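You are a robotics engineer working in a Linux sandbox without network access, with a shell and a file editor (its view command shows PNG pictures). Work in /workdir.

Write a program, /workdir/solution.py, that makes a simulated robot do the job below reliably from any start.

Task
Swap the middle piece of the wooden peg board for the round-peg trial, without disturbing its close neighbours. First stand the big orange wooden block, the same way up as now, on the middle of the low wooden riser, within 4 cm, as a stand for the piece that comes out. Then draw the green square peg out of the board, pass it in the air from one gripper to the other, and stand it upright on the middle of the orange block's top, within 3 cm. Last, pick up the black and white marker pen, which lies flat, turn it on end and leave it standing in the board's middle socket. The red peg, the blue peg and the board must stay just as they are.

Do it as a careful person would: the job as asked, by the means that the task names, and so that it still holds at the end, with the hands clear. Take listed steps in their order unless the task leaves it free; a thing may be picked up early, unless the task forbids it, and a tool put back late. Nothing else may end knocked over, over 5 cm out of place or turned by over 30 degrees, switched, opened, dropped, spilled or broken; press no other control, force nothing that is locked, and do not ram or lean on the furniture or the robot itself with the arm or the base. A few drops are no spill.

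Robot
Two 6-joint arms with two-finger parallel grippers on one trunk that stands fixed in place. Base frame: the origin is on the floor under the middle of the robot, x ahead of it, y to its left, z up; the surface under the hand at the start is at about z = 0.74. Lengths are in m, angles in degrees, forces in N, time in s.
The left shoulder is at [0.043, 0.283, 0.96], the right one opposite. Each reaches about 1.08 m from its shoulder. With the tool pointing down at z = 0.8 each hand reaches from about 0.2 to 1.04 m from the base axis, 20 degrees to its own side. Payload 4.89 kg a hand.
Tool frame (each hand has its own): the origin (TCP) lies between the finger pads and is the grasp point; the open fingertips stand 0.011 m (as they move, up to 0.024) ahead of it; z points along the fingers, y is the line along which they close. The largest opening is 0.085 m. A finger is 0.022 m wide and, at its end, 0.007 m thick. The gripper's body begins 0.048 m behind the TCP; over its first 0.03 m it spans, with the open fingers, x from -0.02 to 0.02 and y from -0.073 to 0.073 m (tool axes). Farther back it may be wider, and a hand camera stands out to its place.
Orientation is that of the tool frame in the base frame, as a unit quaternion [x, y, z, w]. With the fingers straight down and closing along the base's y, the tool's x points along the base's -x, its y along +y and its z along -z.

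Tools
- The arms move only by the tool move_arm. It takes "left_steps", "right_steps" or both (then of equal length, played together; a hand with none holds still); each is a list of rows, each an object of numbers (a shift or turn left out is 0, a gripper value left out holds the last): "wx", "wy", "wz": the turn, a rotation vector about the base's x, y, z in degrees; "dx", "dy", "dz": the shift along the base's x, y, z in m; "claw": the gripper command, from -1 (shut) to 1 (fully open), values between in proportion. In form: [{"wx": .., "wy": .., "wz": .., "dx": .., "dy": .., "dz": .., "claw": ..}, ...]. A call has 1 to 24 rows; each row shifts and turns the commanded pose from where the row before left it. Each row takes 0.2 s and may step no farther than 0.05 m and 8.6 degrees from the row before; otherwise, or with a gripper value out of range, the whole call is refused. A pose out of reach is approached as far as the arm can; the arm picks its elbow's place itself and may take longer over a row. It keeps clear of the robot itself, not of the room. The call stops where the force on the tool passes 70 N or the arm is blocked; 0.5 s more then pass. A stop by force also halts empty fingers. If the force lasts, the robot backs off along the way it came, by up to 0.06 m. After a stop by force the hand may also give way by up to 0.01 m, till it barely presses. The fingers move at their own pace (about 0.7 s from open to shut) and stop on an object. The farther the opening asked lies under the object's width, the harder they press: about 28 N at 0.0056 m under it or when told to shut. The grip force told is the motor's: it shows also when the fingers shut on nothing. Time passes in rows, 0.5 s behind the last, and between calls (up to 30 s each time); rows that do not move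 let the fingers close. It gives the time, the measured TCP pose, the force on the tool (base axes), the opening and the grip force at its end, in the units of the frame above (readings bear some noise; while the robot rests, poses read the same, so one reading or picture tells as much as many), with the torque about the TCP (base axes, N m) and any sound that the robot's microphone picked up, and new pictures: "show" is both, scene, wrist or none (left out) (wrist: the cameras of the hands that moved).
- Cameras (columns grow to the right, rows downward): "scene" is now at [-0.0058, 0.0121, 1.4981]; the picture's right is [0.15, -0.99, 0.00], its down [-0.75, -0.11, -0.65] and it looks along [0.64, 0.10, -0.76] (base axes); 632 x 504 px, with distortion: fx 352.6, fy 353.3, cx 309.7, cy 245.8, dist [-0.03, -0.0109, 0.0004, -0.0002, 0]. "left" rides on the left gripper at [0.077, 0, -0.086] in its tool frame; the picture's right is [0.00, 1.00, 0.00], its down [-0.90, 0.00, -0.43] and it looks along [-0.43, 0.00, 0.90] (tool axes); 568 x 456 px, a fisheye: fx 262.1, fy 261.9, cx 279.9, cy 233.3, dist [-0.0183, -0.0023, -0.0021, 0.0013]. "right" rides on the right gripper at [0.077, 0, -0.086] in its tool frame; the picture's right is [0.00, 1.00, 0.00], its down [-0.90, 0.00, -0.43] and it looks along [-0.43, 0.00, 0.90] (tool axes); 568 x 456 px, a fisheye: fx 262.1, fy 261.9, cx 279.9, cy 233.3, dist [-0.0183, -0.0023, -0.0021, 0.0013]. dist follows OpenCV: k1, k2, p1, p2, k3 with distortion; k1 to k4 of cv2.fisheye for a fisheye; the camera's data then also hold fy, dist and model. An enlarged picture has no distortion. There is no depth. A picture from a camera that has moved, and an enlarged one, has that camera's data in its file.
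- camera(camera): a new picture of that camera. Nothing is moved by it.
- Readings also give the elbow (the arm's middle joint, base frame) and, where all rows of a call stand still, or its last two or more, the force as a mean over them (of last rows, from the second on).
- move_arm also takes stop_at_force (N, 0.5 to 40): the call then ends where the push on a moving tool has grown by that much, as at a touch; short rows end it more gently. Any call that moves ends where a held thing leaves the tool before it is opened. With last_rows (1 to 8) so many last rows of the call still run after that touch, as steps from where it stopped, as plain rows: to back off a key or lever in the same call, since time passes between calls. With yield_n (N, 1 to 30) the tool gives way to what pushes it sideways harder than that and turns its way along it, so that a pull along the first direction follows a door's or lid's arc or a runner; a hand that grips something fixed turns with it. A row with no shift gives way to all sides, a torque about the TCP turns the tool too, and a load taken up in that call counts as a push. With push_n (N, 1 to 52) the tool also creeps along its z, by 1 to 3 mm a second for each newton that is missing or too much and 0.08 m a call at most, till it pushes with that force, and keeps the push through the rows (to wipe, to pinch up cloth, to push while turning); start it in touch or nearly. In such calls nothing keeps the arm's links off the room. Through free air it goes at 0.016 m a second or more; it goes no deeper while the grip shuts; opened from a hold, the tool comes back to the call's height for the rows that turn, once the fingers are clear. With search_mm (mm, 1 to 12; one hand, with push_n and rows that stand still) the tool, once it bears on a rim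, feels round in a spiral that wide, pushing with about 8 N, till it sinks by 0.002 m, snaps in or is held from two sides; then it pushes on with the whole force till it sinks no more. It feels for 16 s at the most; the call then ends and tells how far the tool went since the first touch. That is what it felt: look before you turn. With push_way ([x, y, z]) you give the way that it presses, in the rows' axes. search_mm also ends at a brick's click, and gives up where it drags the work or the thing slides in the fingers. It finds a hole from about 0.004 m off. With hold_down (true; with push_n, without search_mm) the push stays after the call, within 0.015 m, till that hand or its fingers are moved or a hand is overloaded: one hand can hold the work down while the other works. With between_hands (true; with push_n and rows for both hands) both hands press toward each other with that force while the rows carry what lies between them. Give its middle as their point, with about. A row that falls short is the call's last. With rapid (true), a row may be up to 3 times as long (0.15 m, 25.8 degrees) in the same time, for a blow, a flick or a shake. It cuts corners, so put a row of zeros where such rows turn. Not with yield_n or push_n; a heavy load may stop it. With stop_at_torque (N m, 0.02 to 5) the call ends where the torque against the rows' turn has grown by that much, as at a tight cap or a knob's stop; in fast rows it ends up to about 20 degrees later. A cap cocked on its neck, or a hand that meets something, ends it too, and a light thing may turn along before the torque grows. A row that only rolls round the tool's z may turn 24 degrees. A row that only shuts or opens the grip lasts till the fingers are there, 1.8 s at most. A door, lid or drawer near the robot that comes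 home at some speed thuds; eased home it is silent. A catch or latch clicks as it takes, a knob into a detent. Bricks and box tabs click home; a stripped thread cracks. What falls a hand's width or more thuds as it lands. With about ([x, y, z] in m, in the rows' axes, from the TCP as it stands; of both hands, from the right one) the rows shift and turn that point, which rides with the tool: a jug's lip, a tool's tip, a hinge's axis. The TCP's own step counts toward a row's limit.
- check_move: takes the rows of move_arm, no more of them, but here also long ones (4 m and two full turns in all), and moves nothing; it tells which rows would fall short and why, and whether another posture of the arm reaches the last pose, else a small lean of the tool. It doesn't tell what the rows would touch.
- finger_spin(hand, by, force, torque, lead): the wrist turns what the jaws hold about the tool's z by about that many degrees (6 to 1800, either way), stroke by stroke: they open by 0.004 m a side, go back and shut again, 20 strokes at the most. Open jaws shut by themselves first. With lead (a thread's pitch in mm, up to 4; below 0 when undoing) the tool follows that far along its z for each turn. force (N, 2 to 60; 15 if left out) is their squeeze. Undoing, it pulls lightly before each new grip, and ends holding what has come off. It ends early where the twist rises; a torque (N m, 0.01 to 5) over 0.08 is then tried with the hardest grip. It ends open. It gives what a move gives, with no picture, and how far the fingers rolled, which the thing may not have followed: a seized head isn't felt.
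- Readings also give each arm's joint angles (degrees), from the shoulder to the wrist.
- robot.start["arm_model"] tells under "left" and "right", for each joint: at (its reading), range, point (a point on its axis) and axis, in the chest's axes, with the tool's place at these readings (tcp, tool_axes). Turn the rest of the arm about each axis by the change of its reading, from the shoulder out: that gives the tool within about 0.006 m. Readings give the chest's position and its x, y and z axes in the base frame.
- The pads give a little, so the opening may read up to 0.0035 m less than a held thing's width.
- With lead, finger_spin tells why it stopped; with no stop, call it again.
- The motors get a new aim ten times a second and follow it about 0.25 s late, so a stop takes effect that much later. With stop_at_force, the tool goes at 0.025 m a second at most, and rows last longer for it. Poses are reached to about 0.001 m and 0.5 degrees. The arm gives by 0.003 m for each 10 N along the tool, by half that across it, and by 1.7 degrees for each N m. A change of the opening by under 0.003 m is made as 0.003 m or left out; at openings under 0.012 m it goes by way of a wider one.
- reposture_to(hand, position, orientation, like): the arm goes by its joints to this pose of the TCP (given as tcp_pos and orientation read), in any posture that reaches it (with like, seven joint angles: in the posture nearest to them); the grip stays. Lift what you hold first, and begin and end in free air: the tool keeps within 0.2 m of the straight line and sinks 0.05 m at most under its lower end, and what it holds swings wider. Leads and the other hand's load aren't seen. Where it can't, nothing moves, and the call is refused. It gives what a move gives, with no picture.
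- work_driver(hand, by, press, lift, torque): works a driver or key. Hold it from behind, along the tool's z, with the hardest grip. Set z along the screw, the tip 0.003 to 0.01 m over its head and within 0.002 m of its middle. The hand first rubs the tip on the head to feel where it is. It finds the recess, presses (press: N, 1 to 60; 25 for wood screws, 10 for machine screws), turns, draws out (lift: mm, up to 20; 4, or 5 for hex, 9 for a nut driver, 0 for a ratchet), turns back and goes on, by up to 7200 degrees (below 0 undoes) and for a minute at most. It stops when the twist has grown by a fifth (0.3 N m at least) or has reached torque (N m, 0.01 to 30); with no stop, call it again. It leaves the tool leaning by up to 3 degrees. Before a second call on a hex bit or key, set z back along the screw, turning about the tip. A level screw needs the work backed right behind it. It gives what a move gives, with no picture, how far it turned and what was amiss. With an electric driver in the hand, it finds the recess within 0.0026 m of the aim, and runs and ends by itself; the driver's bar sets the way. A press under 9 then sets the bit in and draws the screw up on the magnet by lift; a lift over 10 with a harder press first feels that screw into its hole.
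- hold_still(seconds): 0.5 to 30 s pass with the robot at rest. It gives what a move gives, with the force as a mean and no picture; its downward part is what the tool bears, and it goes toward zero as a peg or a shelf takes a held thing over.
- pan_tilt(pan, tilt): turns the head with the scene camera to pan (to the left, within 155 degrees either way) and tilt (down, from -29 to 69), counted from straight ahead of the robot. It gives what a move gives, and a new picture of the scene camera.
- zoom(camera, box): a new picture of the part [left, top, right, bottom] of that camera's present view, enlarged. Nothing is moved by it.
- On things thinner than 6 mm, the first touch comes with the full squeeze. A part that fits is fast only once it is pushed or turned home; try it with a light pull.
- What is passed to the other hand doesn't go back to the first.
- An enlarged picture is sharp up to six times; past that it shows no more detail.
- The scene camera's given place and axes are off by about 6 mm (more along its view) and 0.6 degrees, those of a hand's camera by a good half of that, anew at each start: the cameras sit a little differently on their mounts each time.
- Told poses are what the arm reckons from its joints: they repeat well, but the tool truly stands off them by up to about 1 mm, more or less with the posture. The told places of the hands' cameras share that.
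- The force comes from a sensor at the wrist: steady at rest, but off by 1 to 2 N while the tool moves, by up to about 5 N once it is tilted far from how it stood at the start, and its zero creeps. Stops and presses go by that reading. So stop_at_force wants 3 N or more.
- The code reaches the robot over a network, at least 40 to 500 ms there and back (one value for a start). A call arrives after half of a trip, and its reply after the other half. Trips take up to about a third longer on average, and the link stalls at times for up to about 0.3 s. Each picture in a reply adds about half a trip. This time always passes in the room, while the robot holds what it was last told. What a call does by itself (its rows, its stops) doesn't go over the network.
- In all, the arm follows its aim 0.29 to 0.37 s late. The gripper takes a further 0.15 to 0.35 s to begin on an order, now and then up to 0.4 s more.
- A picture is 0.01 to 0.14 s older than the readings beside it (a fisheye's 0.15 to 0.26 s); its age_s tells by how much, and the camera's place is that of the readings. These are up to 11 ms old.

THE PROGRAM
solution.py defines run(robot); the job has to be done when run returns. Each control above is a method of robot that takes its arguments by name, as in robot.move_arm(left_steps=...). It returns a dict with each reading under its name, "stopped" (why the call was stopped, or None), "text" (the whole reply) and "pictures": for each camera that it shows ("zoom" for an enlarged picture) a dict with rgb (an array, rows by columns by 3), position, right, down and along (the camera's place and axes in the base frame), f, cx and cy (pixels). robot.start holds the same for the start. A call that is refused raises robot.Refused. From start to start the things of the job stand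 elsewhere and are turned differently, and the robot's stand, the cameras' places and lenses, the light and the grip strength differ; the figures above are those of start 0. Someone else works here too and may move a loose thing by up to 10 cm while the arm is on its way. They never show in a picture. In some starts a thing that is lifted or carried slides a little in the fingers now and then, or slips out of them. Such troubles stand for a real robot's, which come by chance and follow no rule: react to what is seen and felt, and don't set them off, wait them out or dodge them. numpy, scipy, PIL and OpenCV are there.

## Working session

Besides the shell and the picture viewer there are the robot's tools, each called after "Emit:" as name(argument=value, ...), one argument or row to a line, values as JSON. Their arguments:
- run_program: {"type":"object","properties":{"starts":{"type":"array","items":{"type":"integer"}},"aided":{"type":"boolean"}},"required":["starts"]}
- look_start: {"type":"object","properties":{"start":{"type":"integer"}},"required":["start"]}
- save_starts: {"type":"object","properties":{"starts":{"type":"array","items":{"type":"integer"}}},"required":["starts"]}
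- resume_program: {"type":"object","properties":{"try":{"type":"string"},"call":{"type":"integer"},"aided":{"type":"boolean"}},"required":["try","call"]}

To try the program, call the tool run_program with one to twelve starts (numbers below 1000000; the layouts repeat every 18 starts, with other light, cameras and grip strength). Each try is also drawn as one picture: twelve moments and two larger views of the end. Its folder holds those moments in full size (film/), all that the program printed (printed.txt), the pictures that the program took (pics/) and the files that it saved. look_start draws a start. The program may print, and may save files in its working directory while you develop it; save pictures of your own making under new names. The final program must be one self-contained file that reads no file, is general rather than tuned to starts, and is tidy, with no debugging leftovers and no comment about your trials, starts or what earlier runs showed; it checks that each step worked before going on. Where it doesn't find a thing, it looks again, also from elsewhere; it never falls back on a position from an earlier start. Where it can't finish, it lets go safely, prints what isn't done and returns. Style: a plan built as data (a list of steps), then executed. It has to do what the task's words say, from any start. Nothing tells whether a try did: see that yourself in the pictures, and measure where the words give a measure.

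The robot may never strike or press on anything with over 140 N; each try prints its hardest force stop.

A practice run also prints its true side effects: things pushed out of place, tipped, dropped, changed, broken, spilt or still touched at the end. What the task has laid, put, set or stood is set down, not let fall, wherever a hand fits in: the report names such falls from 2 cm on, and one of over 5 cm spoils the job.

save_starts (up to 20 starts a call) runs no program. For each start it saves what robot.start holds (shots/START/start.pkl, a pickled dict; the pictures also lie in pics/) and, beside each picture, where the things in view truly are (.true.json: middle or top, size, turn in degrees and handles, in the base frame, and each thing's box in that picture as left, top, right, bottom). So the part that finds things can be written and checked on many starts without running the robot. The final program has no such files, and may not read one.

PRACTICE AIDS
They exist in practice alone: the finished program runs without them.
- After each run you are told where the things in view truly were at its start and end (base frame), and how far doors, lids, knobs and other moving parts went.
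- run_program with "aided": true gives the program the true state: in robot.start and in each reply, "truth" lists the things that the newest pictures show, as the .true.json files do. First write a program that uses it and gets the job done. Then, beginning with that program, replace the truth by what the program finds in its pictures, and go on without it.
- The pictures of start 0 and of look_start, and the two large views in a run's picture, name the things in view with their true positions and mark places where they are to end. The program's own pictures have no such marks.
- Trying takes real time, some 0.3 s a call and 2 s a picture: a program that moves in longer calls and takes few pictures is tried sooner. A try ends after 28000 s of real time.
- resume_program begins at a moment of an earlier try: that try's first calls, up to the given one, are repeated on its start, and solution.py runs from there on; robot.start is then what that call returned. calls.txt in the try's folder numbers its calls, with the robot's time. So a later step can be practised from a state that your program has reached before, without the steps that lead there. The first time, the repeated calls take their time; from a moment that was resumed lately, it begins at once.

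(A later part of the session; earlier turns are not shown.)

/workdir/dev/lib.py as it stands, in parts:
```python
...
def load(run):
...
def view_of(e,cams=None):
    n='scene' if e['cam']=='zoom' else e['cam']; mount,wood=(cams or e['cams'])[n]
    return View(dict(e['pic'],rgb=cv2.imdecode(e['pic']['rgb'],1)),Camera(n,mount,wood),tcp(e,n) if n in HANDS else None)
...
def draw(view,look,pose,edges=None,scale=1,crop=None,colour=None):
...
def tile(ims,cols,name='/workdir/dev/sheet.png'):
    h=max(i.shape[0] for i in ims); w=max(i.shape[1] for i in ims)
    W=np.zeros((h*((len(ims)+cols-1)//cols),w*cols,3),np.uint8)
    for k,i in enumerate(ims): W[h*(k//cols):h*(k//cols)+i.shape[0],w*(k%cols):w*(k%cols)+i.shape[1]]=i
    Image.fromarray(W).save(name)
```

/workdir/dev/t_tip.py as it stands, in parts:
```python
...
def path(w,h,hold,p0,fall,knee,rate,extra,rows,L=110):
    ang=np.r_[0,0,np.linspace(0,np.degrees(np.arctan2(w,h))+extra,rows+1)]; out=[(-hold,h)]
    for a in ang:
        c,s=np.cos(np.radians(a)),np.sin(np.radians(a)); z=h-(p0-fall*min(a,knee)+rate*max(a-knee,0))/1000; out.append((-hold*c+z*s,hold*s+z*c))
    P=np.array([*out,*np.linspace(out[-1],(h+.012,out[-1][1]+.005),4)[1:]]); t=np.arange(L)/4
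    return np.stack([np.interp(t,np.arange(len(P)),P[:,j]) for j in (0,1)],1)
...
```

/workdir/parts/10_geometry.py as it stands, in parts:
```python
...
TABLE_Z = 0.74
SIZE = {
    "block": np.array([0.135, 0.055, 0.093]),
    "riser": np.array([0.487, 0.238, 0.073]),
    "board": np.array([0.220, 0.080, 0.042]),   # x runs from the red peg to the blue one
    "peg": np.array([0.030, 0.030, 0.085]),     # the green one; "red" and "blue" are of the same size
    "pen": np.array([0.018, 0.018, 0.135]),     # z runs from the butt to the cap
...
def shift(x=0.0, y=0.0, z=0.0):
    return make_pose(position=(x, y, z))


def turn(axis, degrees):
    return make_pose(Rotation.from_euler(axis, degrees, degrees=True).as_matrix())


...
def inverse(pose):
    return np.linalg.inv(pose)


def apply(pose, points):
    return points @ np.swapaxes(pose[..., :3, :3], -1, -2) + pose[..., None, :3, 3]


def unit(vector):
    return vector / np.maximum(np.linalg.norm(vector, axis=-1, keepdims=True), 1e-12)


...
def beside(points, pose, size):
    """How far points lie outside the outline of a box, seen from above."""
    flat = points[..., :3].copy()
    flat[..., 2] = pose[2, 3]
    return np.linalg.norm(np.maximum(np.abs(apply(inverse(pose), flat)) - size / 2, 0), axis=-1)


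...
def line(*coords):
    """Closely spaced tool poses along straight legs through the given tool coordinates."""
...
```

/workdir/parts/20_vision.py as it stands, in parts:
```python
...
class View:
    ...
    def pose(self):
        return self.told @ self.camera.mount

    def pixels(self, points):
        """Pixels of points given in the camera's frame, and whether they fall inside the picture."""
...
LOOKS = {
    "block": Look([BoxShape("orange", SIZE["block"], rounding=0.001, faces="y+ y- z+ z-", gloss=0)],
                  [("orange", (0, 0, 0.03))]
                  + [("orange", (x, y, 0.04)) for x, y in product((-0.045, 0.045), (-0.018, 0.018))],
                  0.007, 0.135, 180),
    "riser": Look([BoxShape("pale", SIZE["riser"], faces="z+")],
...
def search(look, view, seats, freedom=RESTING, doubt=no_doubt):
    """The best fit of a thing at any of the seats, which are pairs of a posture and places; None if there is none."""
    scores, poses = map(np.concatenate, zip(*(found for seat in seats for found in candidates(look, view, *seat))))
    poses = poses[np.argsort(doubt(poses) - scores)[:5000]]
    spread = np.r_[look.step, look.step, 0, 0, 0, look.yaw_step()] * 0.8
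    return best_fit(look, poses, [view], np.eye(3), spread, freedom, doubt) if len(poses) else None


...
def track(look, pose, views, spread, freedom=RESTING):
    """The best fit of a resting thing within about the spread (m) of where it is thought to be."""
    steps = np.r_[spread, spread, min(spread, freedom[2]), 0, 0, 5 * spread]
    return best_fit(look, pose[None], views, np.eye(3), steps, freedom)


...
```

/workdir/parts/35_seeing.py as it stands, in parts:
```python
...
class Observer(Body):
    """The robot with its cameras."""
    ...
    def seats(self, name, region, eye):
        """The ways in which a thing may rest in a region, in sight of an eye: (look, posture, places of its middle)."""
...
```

View /workdir/dev/sheet.png

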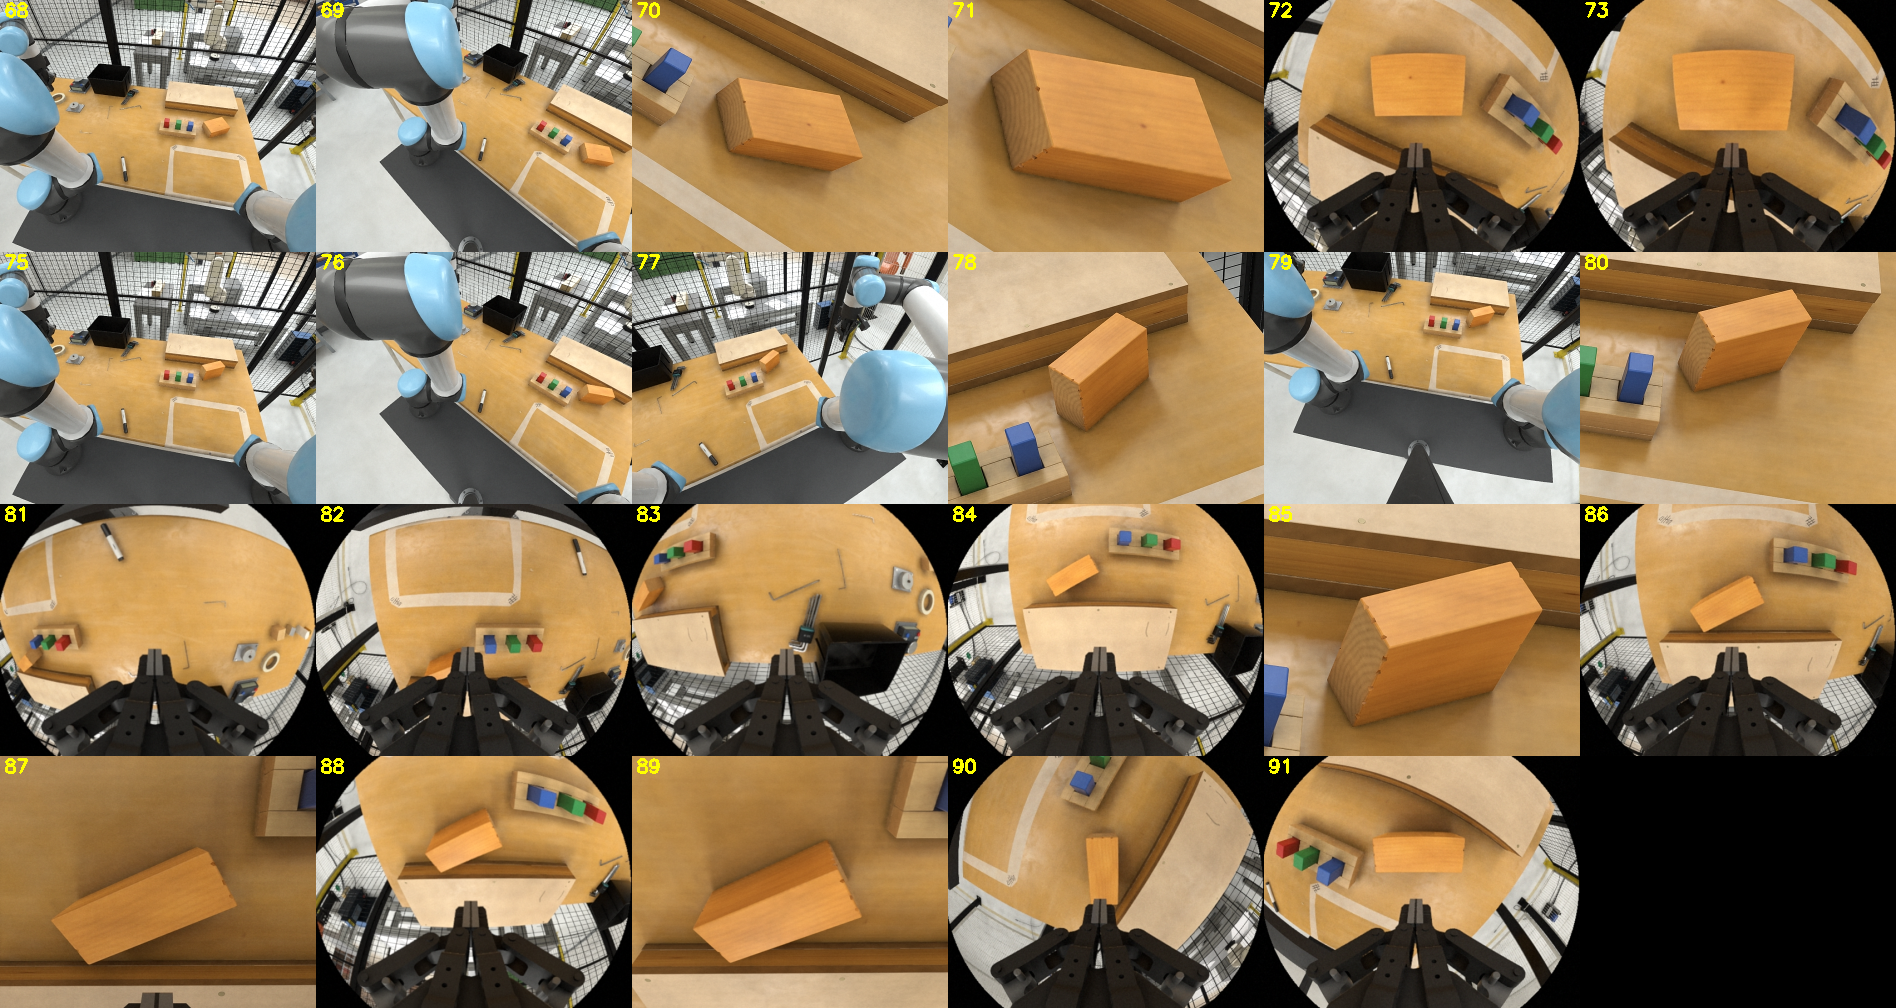

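```bash
cd /workdir && cat > dev/t_near.py <<'EOF'
exec(open('/workdir/dev/lib.py').read())
def obs(e):
    o=Observer.__new__(Observer); o.at=dict(e['at']); o.lost={'block':e['at'].get('block',np.eye(4))}; return o
if __name__=='__main__':
    L=load('044_start490'); ims=[]
    for k in (68,70,75,77,78,80,84):
        e=L[k]; v=view_of(e); o=obs(e); c=np.array(e['R']['block']['centre']); res=[]
        for look,*seat in o.seats('block',(c[:2]-.14,c[:2]+.14),v.pose()[:3,3]):
            f=search(look,v,[seat])
            if f: res.append(f'{seat[1][0,2]:.3f}:{f.match:.2f}/{f.merit:.2f}/{np.linalg.norm(f.pose[:3,3]-c)*1000:.0f}')
        print(k,res)
        P=shift(*c)@turn('z',e['R']['block']['yaw'])@turn('x',e['R']['block']['tilt']); f=track(LOOKS['block'],P,[v],0.002)
        print('    true',f'{f.match:.2f}/{f.merit:.2f}')
        ims+=[draw(v,LOOKS['block'],f.pose,f.edges[0],2,260),draw(v,LOOKS['block'],f.pose,None,2,260,'orange')]
    tile(ims[::2]+ims[1::2],7)
EOF
python3 dev/t_near.py
```

```text
68 ['0.786:0.57/0.92/41', '0.767:0.86/1.12/2', '0.807:0.47/0.82/60']
    true 0.86/1.12
70 ['0.786:0.34/0.69/99', '0.767:0.81/1.22/1', '0.807:0.30/0.63/118']
    true 0.79/1.21
75 ['0.786:0.45/0.79/57', '0.767:0.51/0.85/117', '0.807:0.61/0.92/32']
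    true 0.59/0.73
77 ['0.786:0.42/0.77/83', '0.767:0.48/0.81/121', '0.807:0.70/1.01/42']
    true 0.60/0.70
78 ['0.786:0.35/0.70/81', '0.767:0.30/0.66/107', '0.807:0.40/0.70/43']
    true 0.57/0.77
80 ['0.786:0.30/0.66/78', '0.767:0.33/0.63/149', '0.807:0.32/0.65/99']
    true 0.59/0.80
84 ['0.786:0.65/0.92/1', '0.767:0.47/0.84/54', '0.807:0.88/1.14/27']
    true 0.75/0.97
```

View /workdir/dev/sheet.png

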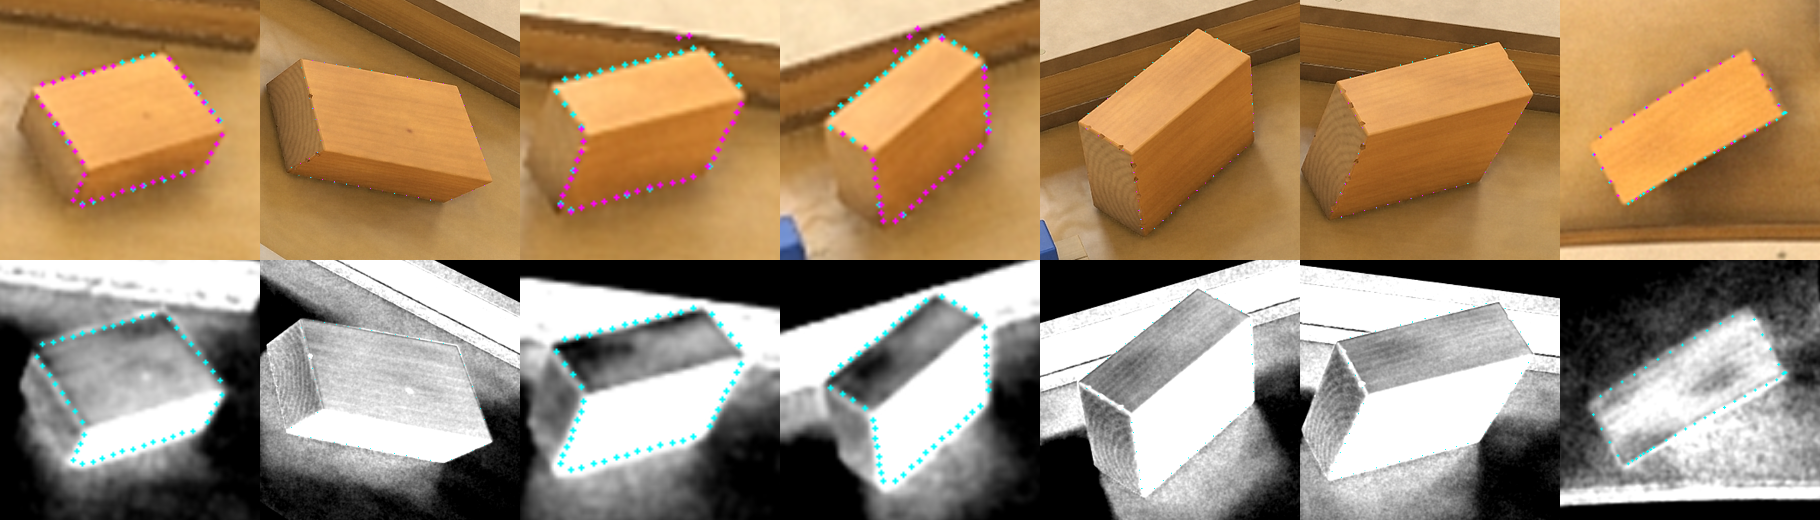

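```bash
cd /workdir && cat > dev/t_col.py <<'EOF'
exec(open('/workdir/dev/lib.py').read())
import os
from multiprocessing import Pool
def true_pose(t): return shift(*t['centre'])@turn('z',t['yaw'])@turn('x',90 if 45<t['tilt']<135 else 0)
def hit(P,size,eye,pts):
    a=apply(inverse(P),eye[None])[0]; d=apply(inverse(P),pts)-a
    with np.errstate(all='ignore'): t1,t2=(-size/2-a)/d,(size/2-a)/d
    return (np.minimum(t1,t2).max(1)<np.maximum(t1,t2).min(1))&(np.minimum(t1,t2).max(1)<1)
def work(run):
    if not os.path.exists(f'runs/{run}/log.pkl'): return []
    L=load(run); out=[]; R=np.random.default_rng(0)
    for k,e in enumerate(L):
        if 'block' in e['at'] and not e['held'] and 'block' in e['R'] and 'riser' in e['at'] and (e['tag'].startswith(('pick/find','pick/aim','pick/end')) or e['tag']=='survey/find') and 'still' not in e['tag'] and e['clock']>60:
            t=e['R']['block']
            if t['centre'][2]>.8 or not any(x['name']=='wooden block' for x in e['truth']): continue
            v=view_of(e); P=true_pose(t); eye=v.pose()[:3,3]; size=SIZE['block']
            c,seen=v.pixels(apply(inverse(v.pose()),P[None,:3,3]))
            if not seen[0] or np.abs(c[0]/v.rgb.shape[1::-1]-.5).max()>(.12 if e['cam']=='zoom' else .4): continue
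            def tones(pts):
                px,s=v.pixels(apply(inverse(v.pose()),pts)); px=np.rint(px[s]).astype(int); return np.c_[v.tones[px[:,1],px[:,0]],v.rgb[px[:,1],px[:,0],0]]
            d={}
            for ax,sg in product(range(3),(-1,1)):
                n=np.eye(3)[ax]*sg; p=R.uniform(-1,1,(60,3))*(size/2-.007); p[:,ax]=sg*size[ax]/2; W=apply(P,p); nw=P[:3,:3]@n
                if unit(eye-W.mean(0))@nw>.3: d['end' if ax==0 else 'top' if nw[2]>.5 else 'side']=tones(W)
            g=P[:3,3]+R.uniform(-.11,.11,(900,3)); g[:,2]=TABLE_Z
            g=g[(beside(g,P,size)<.035)&~hit(P,size+.014,eye,g)&~hit(e['at']['riser'],SIZE['riser']+.02,eye,g)&~hit(e['at']['board'],SIZE['board']+[.02,.02,.1],eye,g)]
            d['table']=tones(g[:120])
            r=R.uniform(-1,1,(60,3))*(SIZE['riser']/2-.008); Q=e['at']['riser']; r[:,1]=np.sign(apply(inverse(Q),eye[None])[0,1])*SIZE['riser'][1]/2; W=apply(Q,r)
            if e['cam'] in('scene','zoom'): d['riser']=tones(W[~hit(P,size+.014,eye,W)])
            out.append((run,k,e['cam'],d))
    return out
if __name__=='__main__':
    runs=sorted(r for r in os.listdir('runs') if r[:3] in('018','024','017','037','038','039','044'))
    with Pool(2) as p: out=sum(p.map(work,runs),[])
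    print(len(out)); pickle.dump(out,open('dev/col.pkl','wb'))
    import matplotlib; matplotlib.use('Agg'); import matplotlib.pyplot as plt
EOF
sed -i '/import matplotlib/d' dev/t_col.py; OMP_NUM_THREADS=1 python3 dev/t_col.py; cat > dev/t_col2.py <<'EOF'
exec(open('/workdir/dev/lib.py').read())
D=pickle.load(open('dev/col.pkl','rb')); C=dict(top=(255,60,60),side=(255,200,0),table=(0,200,255),riser=(0,255,0),end=(255,0,255)); ims=[]
R=np.random.default_rng(0)
for cams in (('scene','zoom'),('left','right')):
  for fx,lab in ((lambda t:t[:,0],'a'),(lambda t:t[:,1],'b'),(lambda t:t[:,0]-.5*t[:,1],'a-b/2')):
    im=np.zeros((420,520,3),np.uint8); pts=[]
    for run,k,cam,d in D:
        if cam in cams:
            for n,t in d.items():
                if n!='end': t=t[:8]; pts+=[(x,y,n) for x,y in zip(fx(t),t[:,2])]
    for g in np.arange(-.2,.7,.1): cv2.line(im,(int(130+g*600),0),(int(130+g*600),420),(60,60,60) if abs(g)>.01 else (140,140,140))
    for g in np.arange(-1.2,.5,.2): cv2.line(im,(0,int(110-g*240)),(520,int(110-g*240)),(60,60,60) if abs(g)>.01 else (140,140,140))
    for i in R.permutation(len(pts)): x,y,n=pts[i]; cv2.circle(im,(int(130+x*600),int(110-y*240)),1,C[n],-1)
    cv2.putText(im,cams[0]+' '+lab+' vs v',(4,16),0,.5,(255,255,255)); ims.append(im)
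tile(ims,3)
EOF
python3 dev/t_col2.py
```

```text
multiprocessing.pool.RemoteTraceback: 
"""
Traceback (most recent call last):
  File "/workdir/dev/t_col.py", line 11, in work
    L=load(run); out=[]; R=np.random.default_rng(0)
  File "<string>", line 9, in load
  File "<string>", line 11, in truth_of
  File "/workdir/dev/t_col.py", line 4, in true_pose
    def true_pose(t): return shift(*t['centre'])@turn('z',t['yaw'])@turn('x',90 if 45<t['tilt']<135 else 0)
                                    ~^^^^^^^^^^
KeyError: 'centre'
"""

The above exception was the direct cause of the following exception:

Traceback (most recent call last):
  File "/workdir/dev/t_col.py", line 34, in <module>
    with Pool(2) as p: out=sum(p.map(work,runs),[])
                               ~~~~~^^^^^^^^^^^
KeyError: 'centre'
Traceback (most recent call last):
  File "/workdir/dev/t_col2.py", line 2, in <module>
    D=pickle.load(open('dev/col.pkl','rb')); C=dict(top=(255,60,60),side=(255,200,0),table=(0,200,255),riser=(0,255,0),end=(255,0,255)); ims=[]
                  ~~~~^^^^^^^^^^^^^^^^^^^^
FileNotFoundError: [Errno 2] No such file or directory: 'dev/col.pkl'
```

View /workdir/dev/sheet.png

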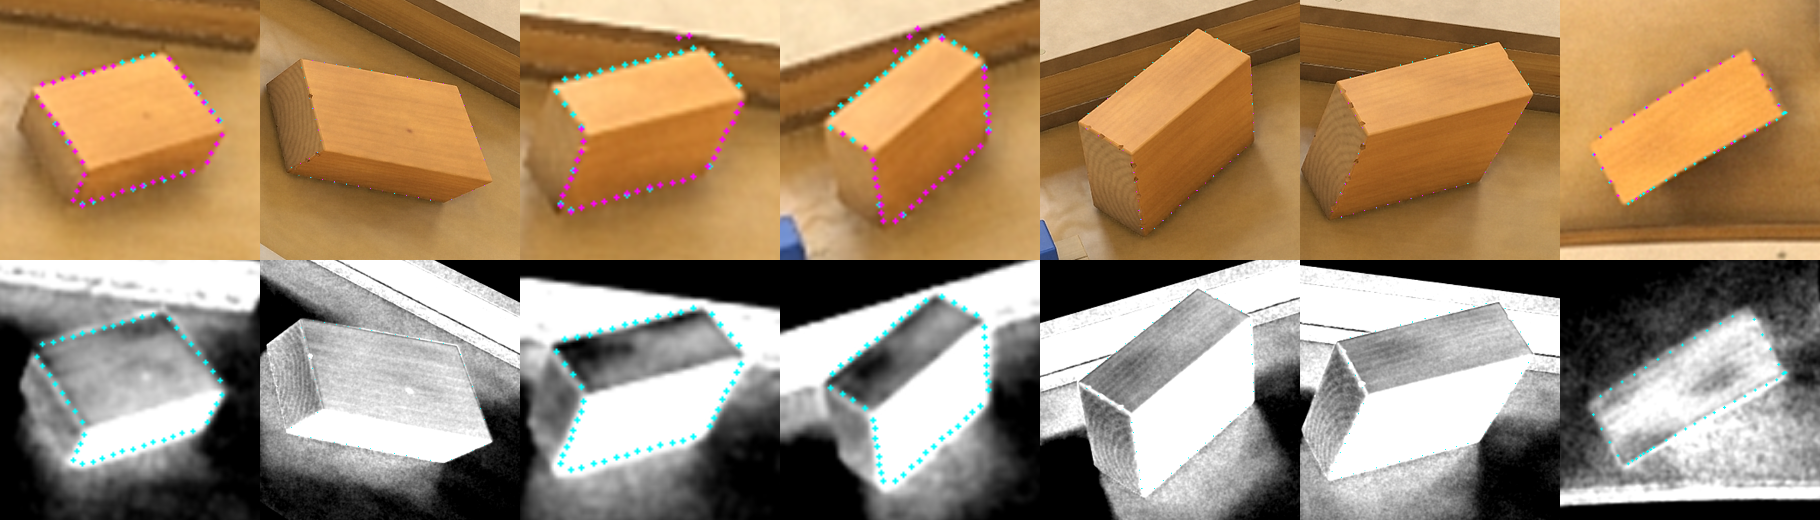

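```bash
cd /workdir; ls; ls dev; wc -l parts/*; cat build.sh; cat dev/t_col.py
```

```text
build.sh
dev
parts
pics
runs
shots
solution.py
start0
a.txt
aided_steps.py
b.txt
data.py
ed.py
ev.sh
fake.py
hooks.py
lib.py
logsheet.py
mc.py
mc_a.txt
mc_b.txt
mkresume.py
mkresume2.py
mkresume3.py
parts_v1
parts_v10
parts_v11
parts_v12
parts_v2
parts_v3
parts_v4
parts_v5
parts_v6
parts_v7
parts_v8
parts_v9
ring.pkl
scen.py
scenes0.png
scenes1.png
scenes2.png
sheet.png
sheet.py
solution_dev_009.py
summ.py
t1.py
t2.py
t3.py
t4.py
t5.py
t6.py
t7.py
t8.py
t9.py
t_a.py
t_aim.py
t_bare.py
t_below.py
t_below2.py
t_cal.py
t_cal2.py
t_col.py
t_col2.py
t_drop.py
t_far.py
t_hand.py
t_kin.py
t_lay.py
t_map.py
t_near.py
t_paths.py
t_peg.py
t_peg2.py
t_pen.py
t_pole.py
t_prop.py
t_ring.py
t_ring2.py
t_route.py
t_scene.py
t_stand.py
t_tex.py
t_tex2.py
t_tex3.py
t_tex4.py
t_tex5.py
t_tex6.py
t_tex7.py
t_tex8.py
t_tip.py
tex.pkl
weak.py
x_rows.txt
x_stop.txt
x_tips.txt
x_topple.txt
  372 parts/10_geometry.py
  465 parts/20_vision.py
  199 parts/30_motion.py
  227 parts/35_seeing.py
  343 parts/40_grasps.py
  338 parts/50_steps.py
 1944 total
#!/bin/sh
cd /workdir
python3 - "$@" <<'PY'
import sys,glob
s="\n\n\n".join(open(f).read().strip("\n") for f in sorted(glob.glob("parts/*.py")))+"\n"
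if sys.argv[1:]==["dev"]: s+=open("dev/hooks.py").read()
open("solution.py","w").write(s)
PY
exec(open('/workdir/dev/lib.py').read())
import os
from multiprocessing import Pool
def true_pose(t): return shift(*t['centre'])@turn('z',t['yaw'])@turn('x',90 if 45<t['tilt']<135 else 0)
def hit(P,size,eye,pts):
    a=apply(inverse(P),eye[None])[0]; d=apply(inverse(P),pts)-a
    with np.errstate(all='ignore'): t1,t2=(-size/2-a)/d,(size/2-a)/d
    return (np.minimum(t1,t2).max(1)<np.maximum(t1,t2).min(1))&(np.minimum(t1,t2).max(1)<1)
def work(run):
    if not os.path.exists(f'runs/{run}/log.pkl'): return []
    L=load(run); out=[]; R=np.random.default_rng(0)
    for k,e in enumerate(L):
        if 'block' in e['at'] and not e['held'] and 'block' in e['R'] and 'riser' in e['at'] and (e['tag'].startswith(('pick/find','pick/aim','pick/end')) or e['tag']=='survey/find') and 'still' not in e['tag'] and e['clock']>60:
            t=e['R']['block']
            if t['centre'][2]>.8 or not any(x['name']=='wooden block' for x in e['truth']): continue
            v=view_of(e); P=true_pose(t); eye=v.pose()[:3,3]; size=SIZE['block']
            c,seen=v.pixels(apply(inverse(v.pose()),P[None,:3,3]))
            if not seen[0] or np.abs(c[0]/v.rgb.shape[1::-1]-.5).max()>(.12 if e['cam']=='zoom' else .4): continue
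            def tones(pts):
                px,s=v.pixels(apply(inverse(v.pose()),pts)); px=np.rint(px[s]).astype(int); return np.c_[v.tones[px[:,1],px[:,0]],v.rgb[px[:,1],px[:,0],0]]
            d={}
            for ax,sg in product(range(3),(-1,1)):
                n=np.eye(3)[ax]*sg; p=R.uniform(-1,1,(60,3))*(size/2-.007); p[:,ax]=sg*size[ax]/2; W=apply(P,p); nw=P[:3,:3]@n
                if unit(eye-W.mean(0))@nw>.3: d['end' if ax==0 else 'top' if nw[2]>.5 else 'side']=tones(W)
            g=P[:3,3]+R.uniform(-.11,.11,(900,3)); g[:,2]=TABLE_Z
            g=g[(beside(g,P,size)<.035)&~hit(P,size+.014,eye,g)&~hit(e['at']['riser'],SIZE['riser']+.02,eye,g)&~hit(e['at']['board'],SIZE['board']+[.02,.02,.1],eye,g)]
            d['table']=tones(g[:120])
            r=R.uniform(-1,1,(60,3))*(SIZE['riser']/2-.008); Q=e['at']['riser']; r[:,1]=np.sign(apply(inverse(Q),eye[None])[0,1])*SIZE['riser'][1]/2; W=apply(Q,r)
            if e['cam'] in('scene','zoom'): d['riser']=tones(W[~hit(P,size+.014,eye,W)])
            out.append((run,k,e['cam'],d))
    return out
if __name__=='__main__':
    runs=sorted(r for r in os.listdir('runs') if r[:3] in('018','024','017','037','038','039','044'))
    with Pool(2) as p: out=sum(p.map(work,runs),[])
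    print(len(out)); pickle.dump(out,open('dev/col.pkl','wb'))
```

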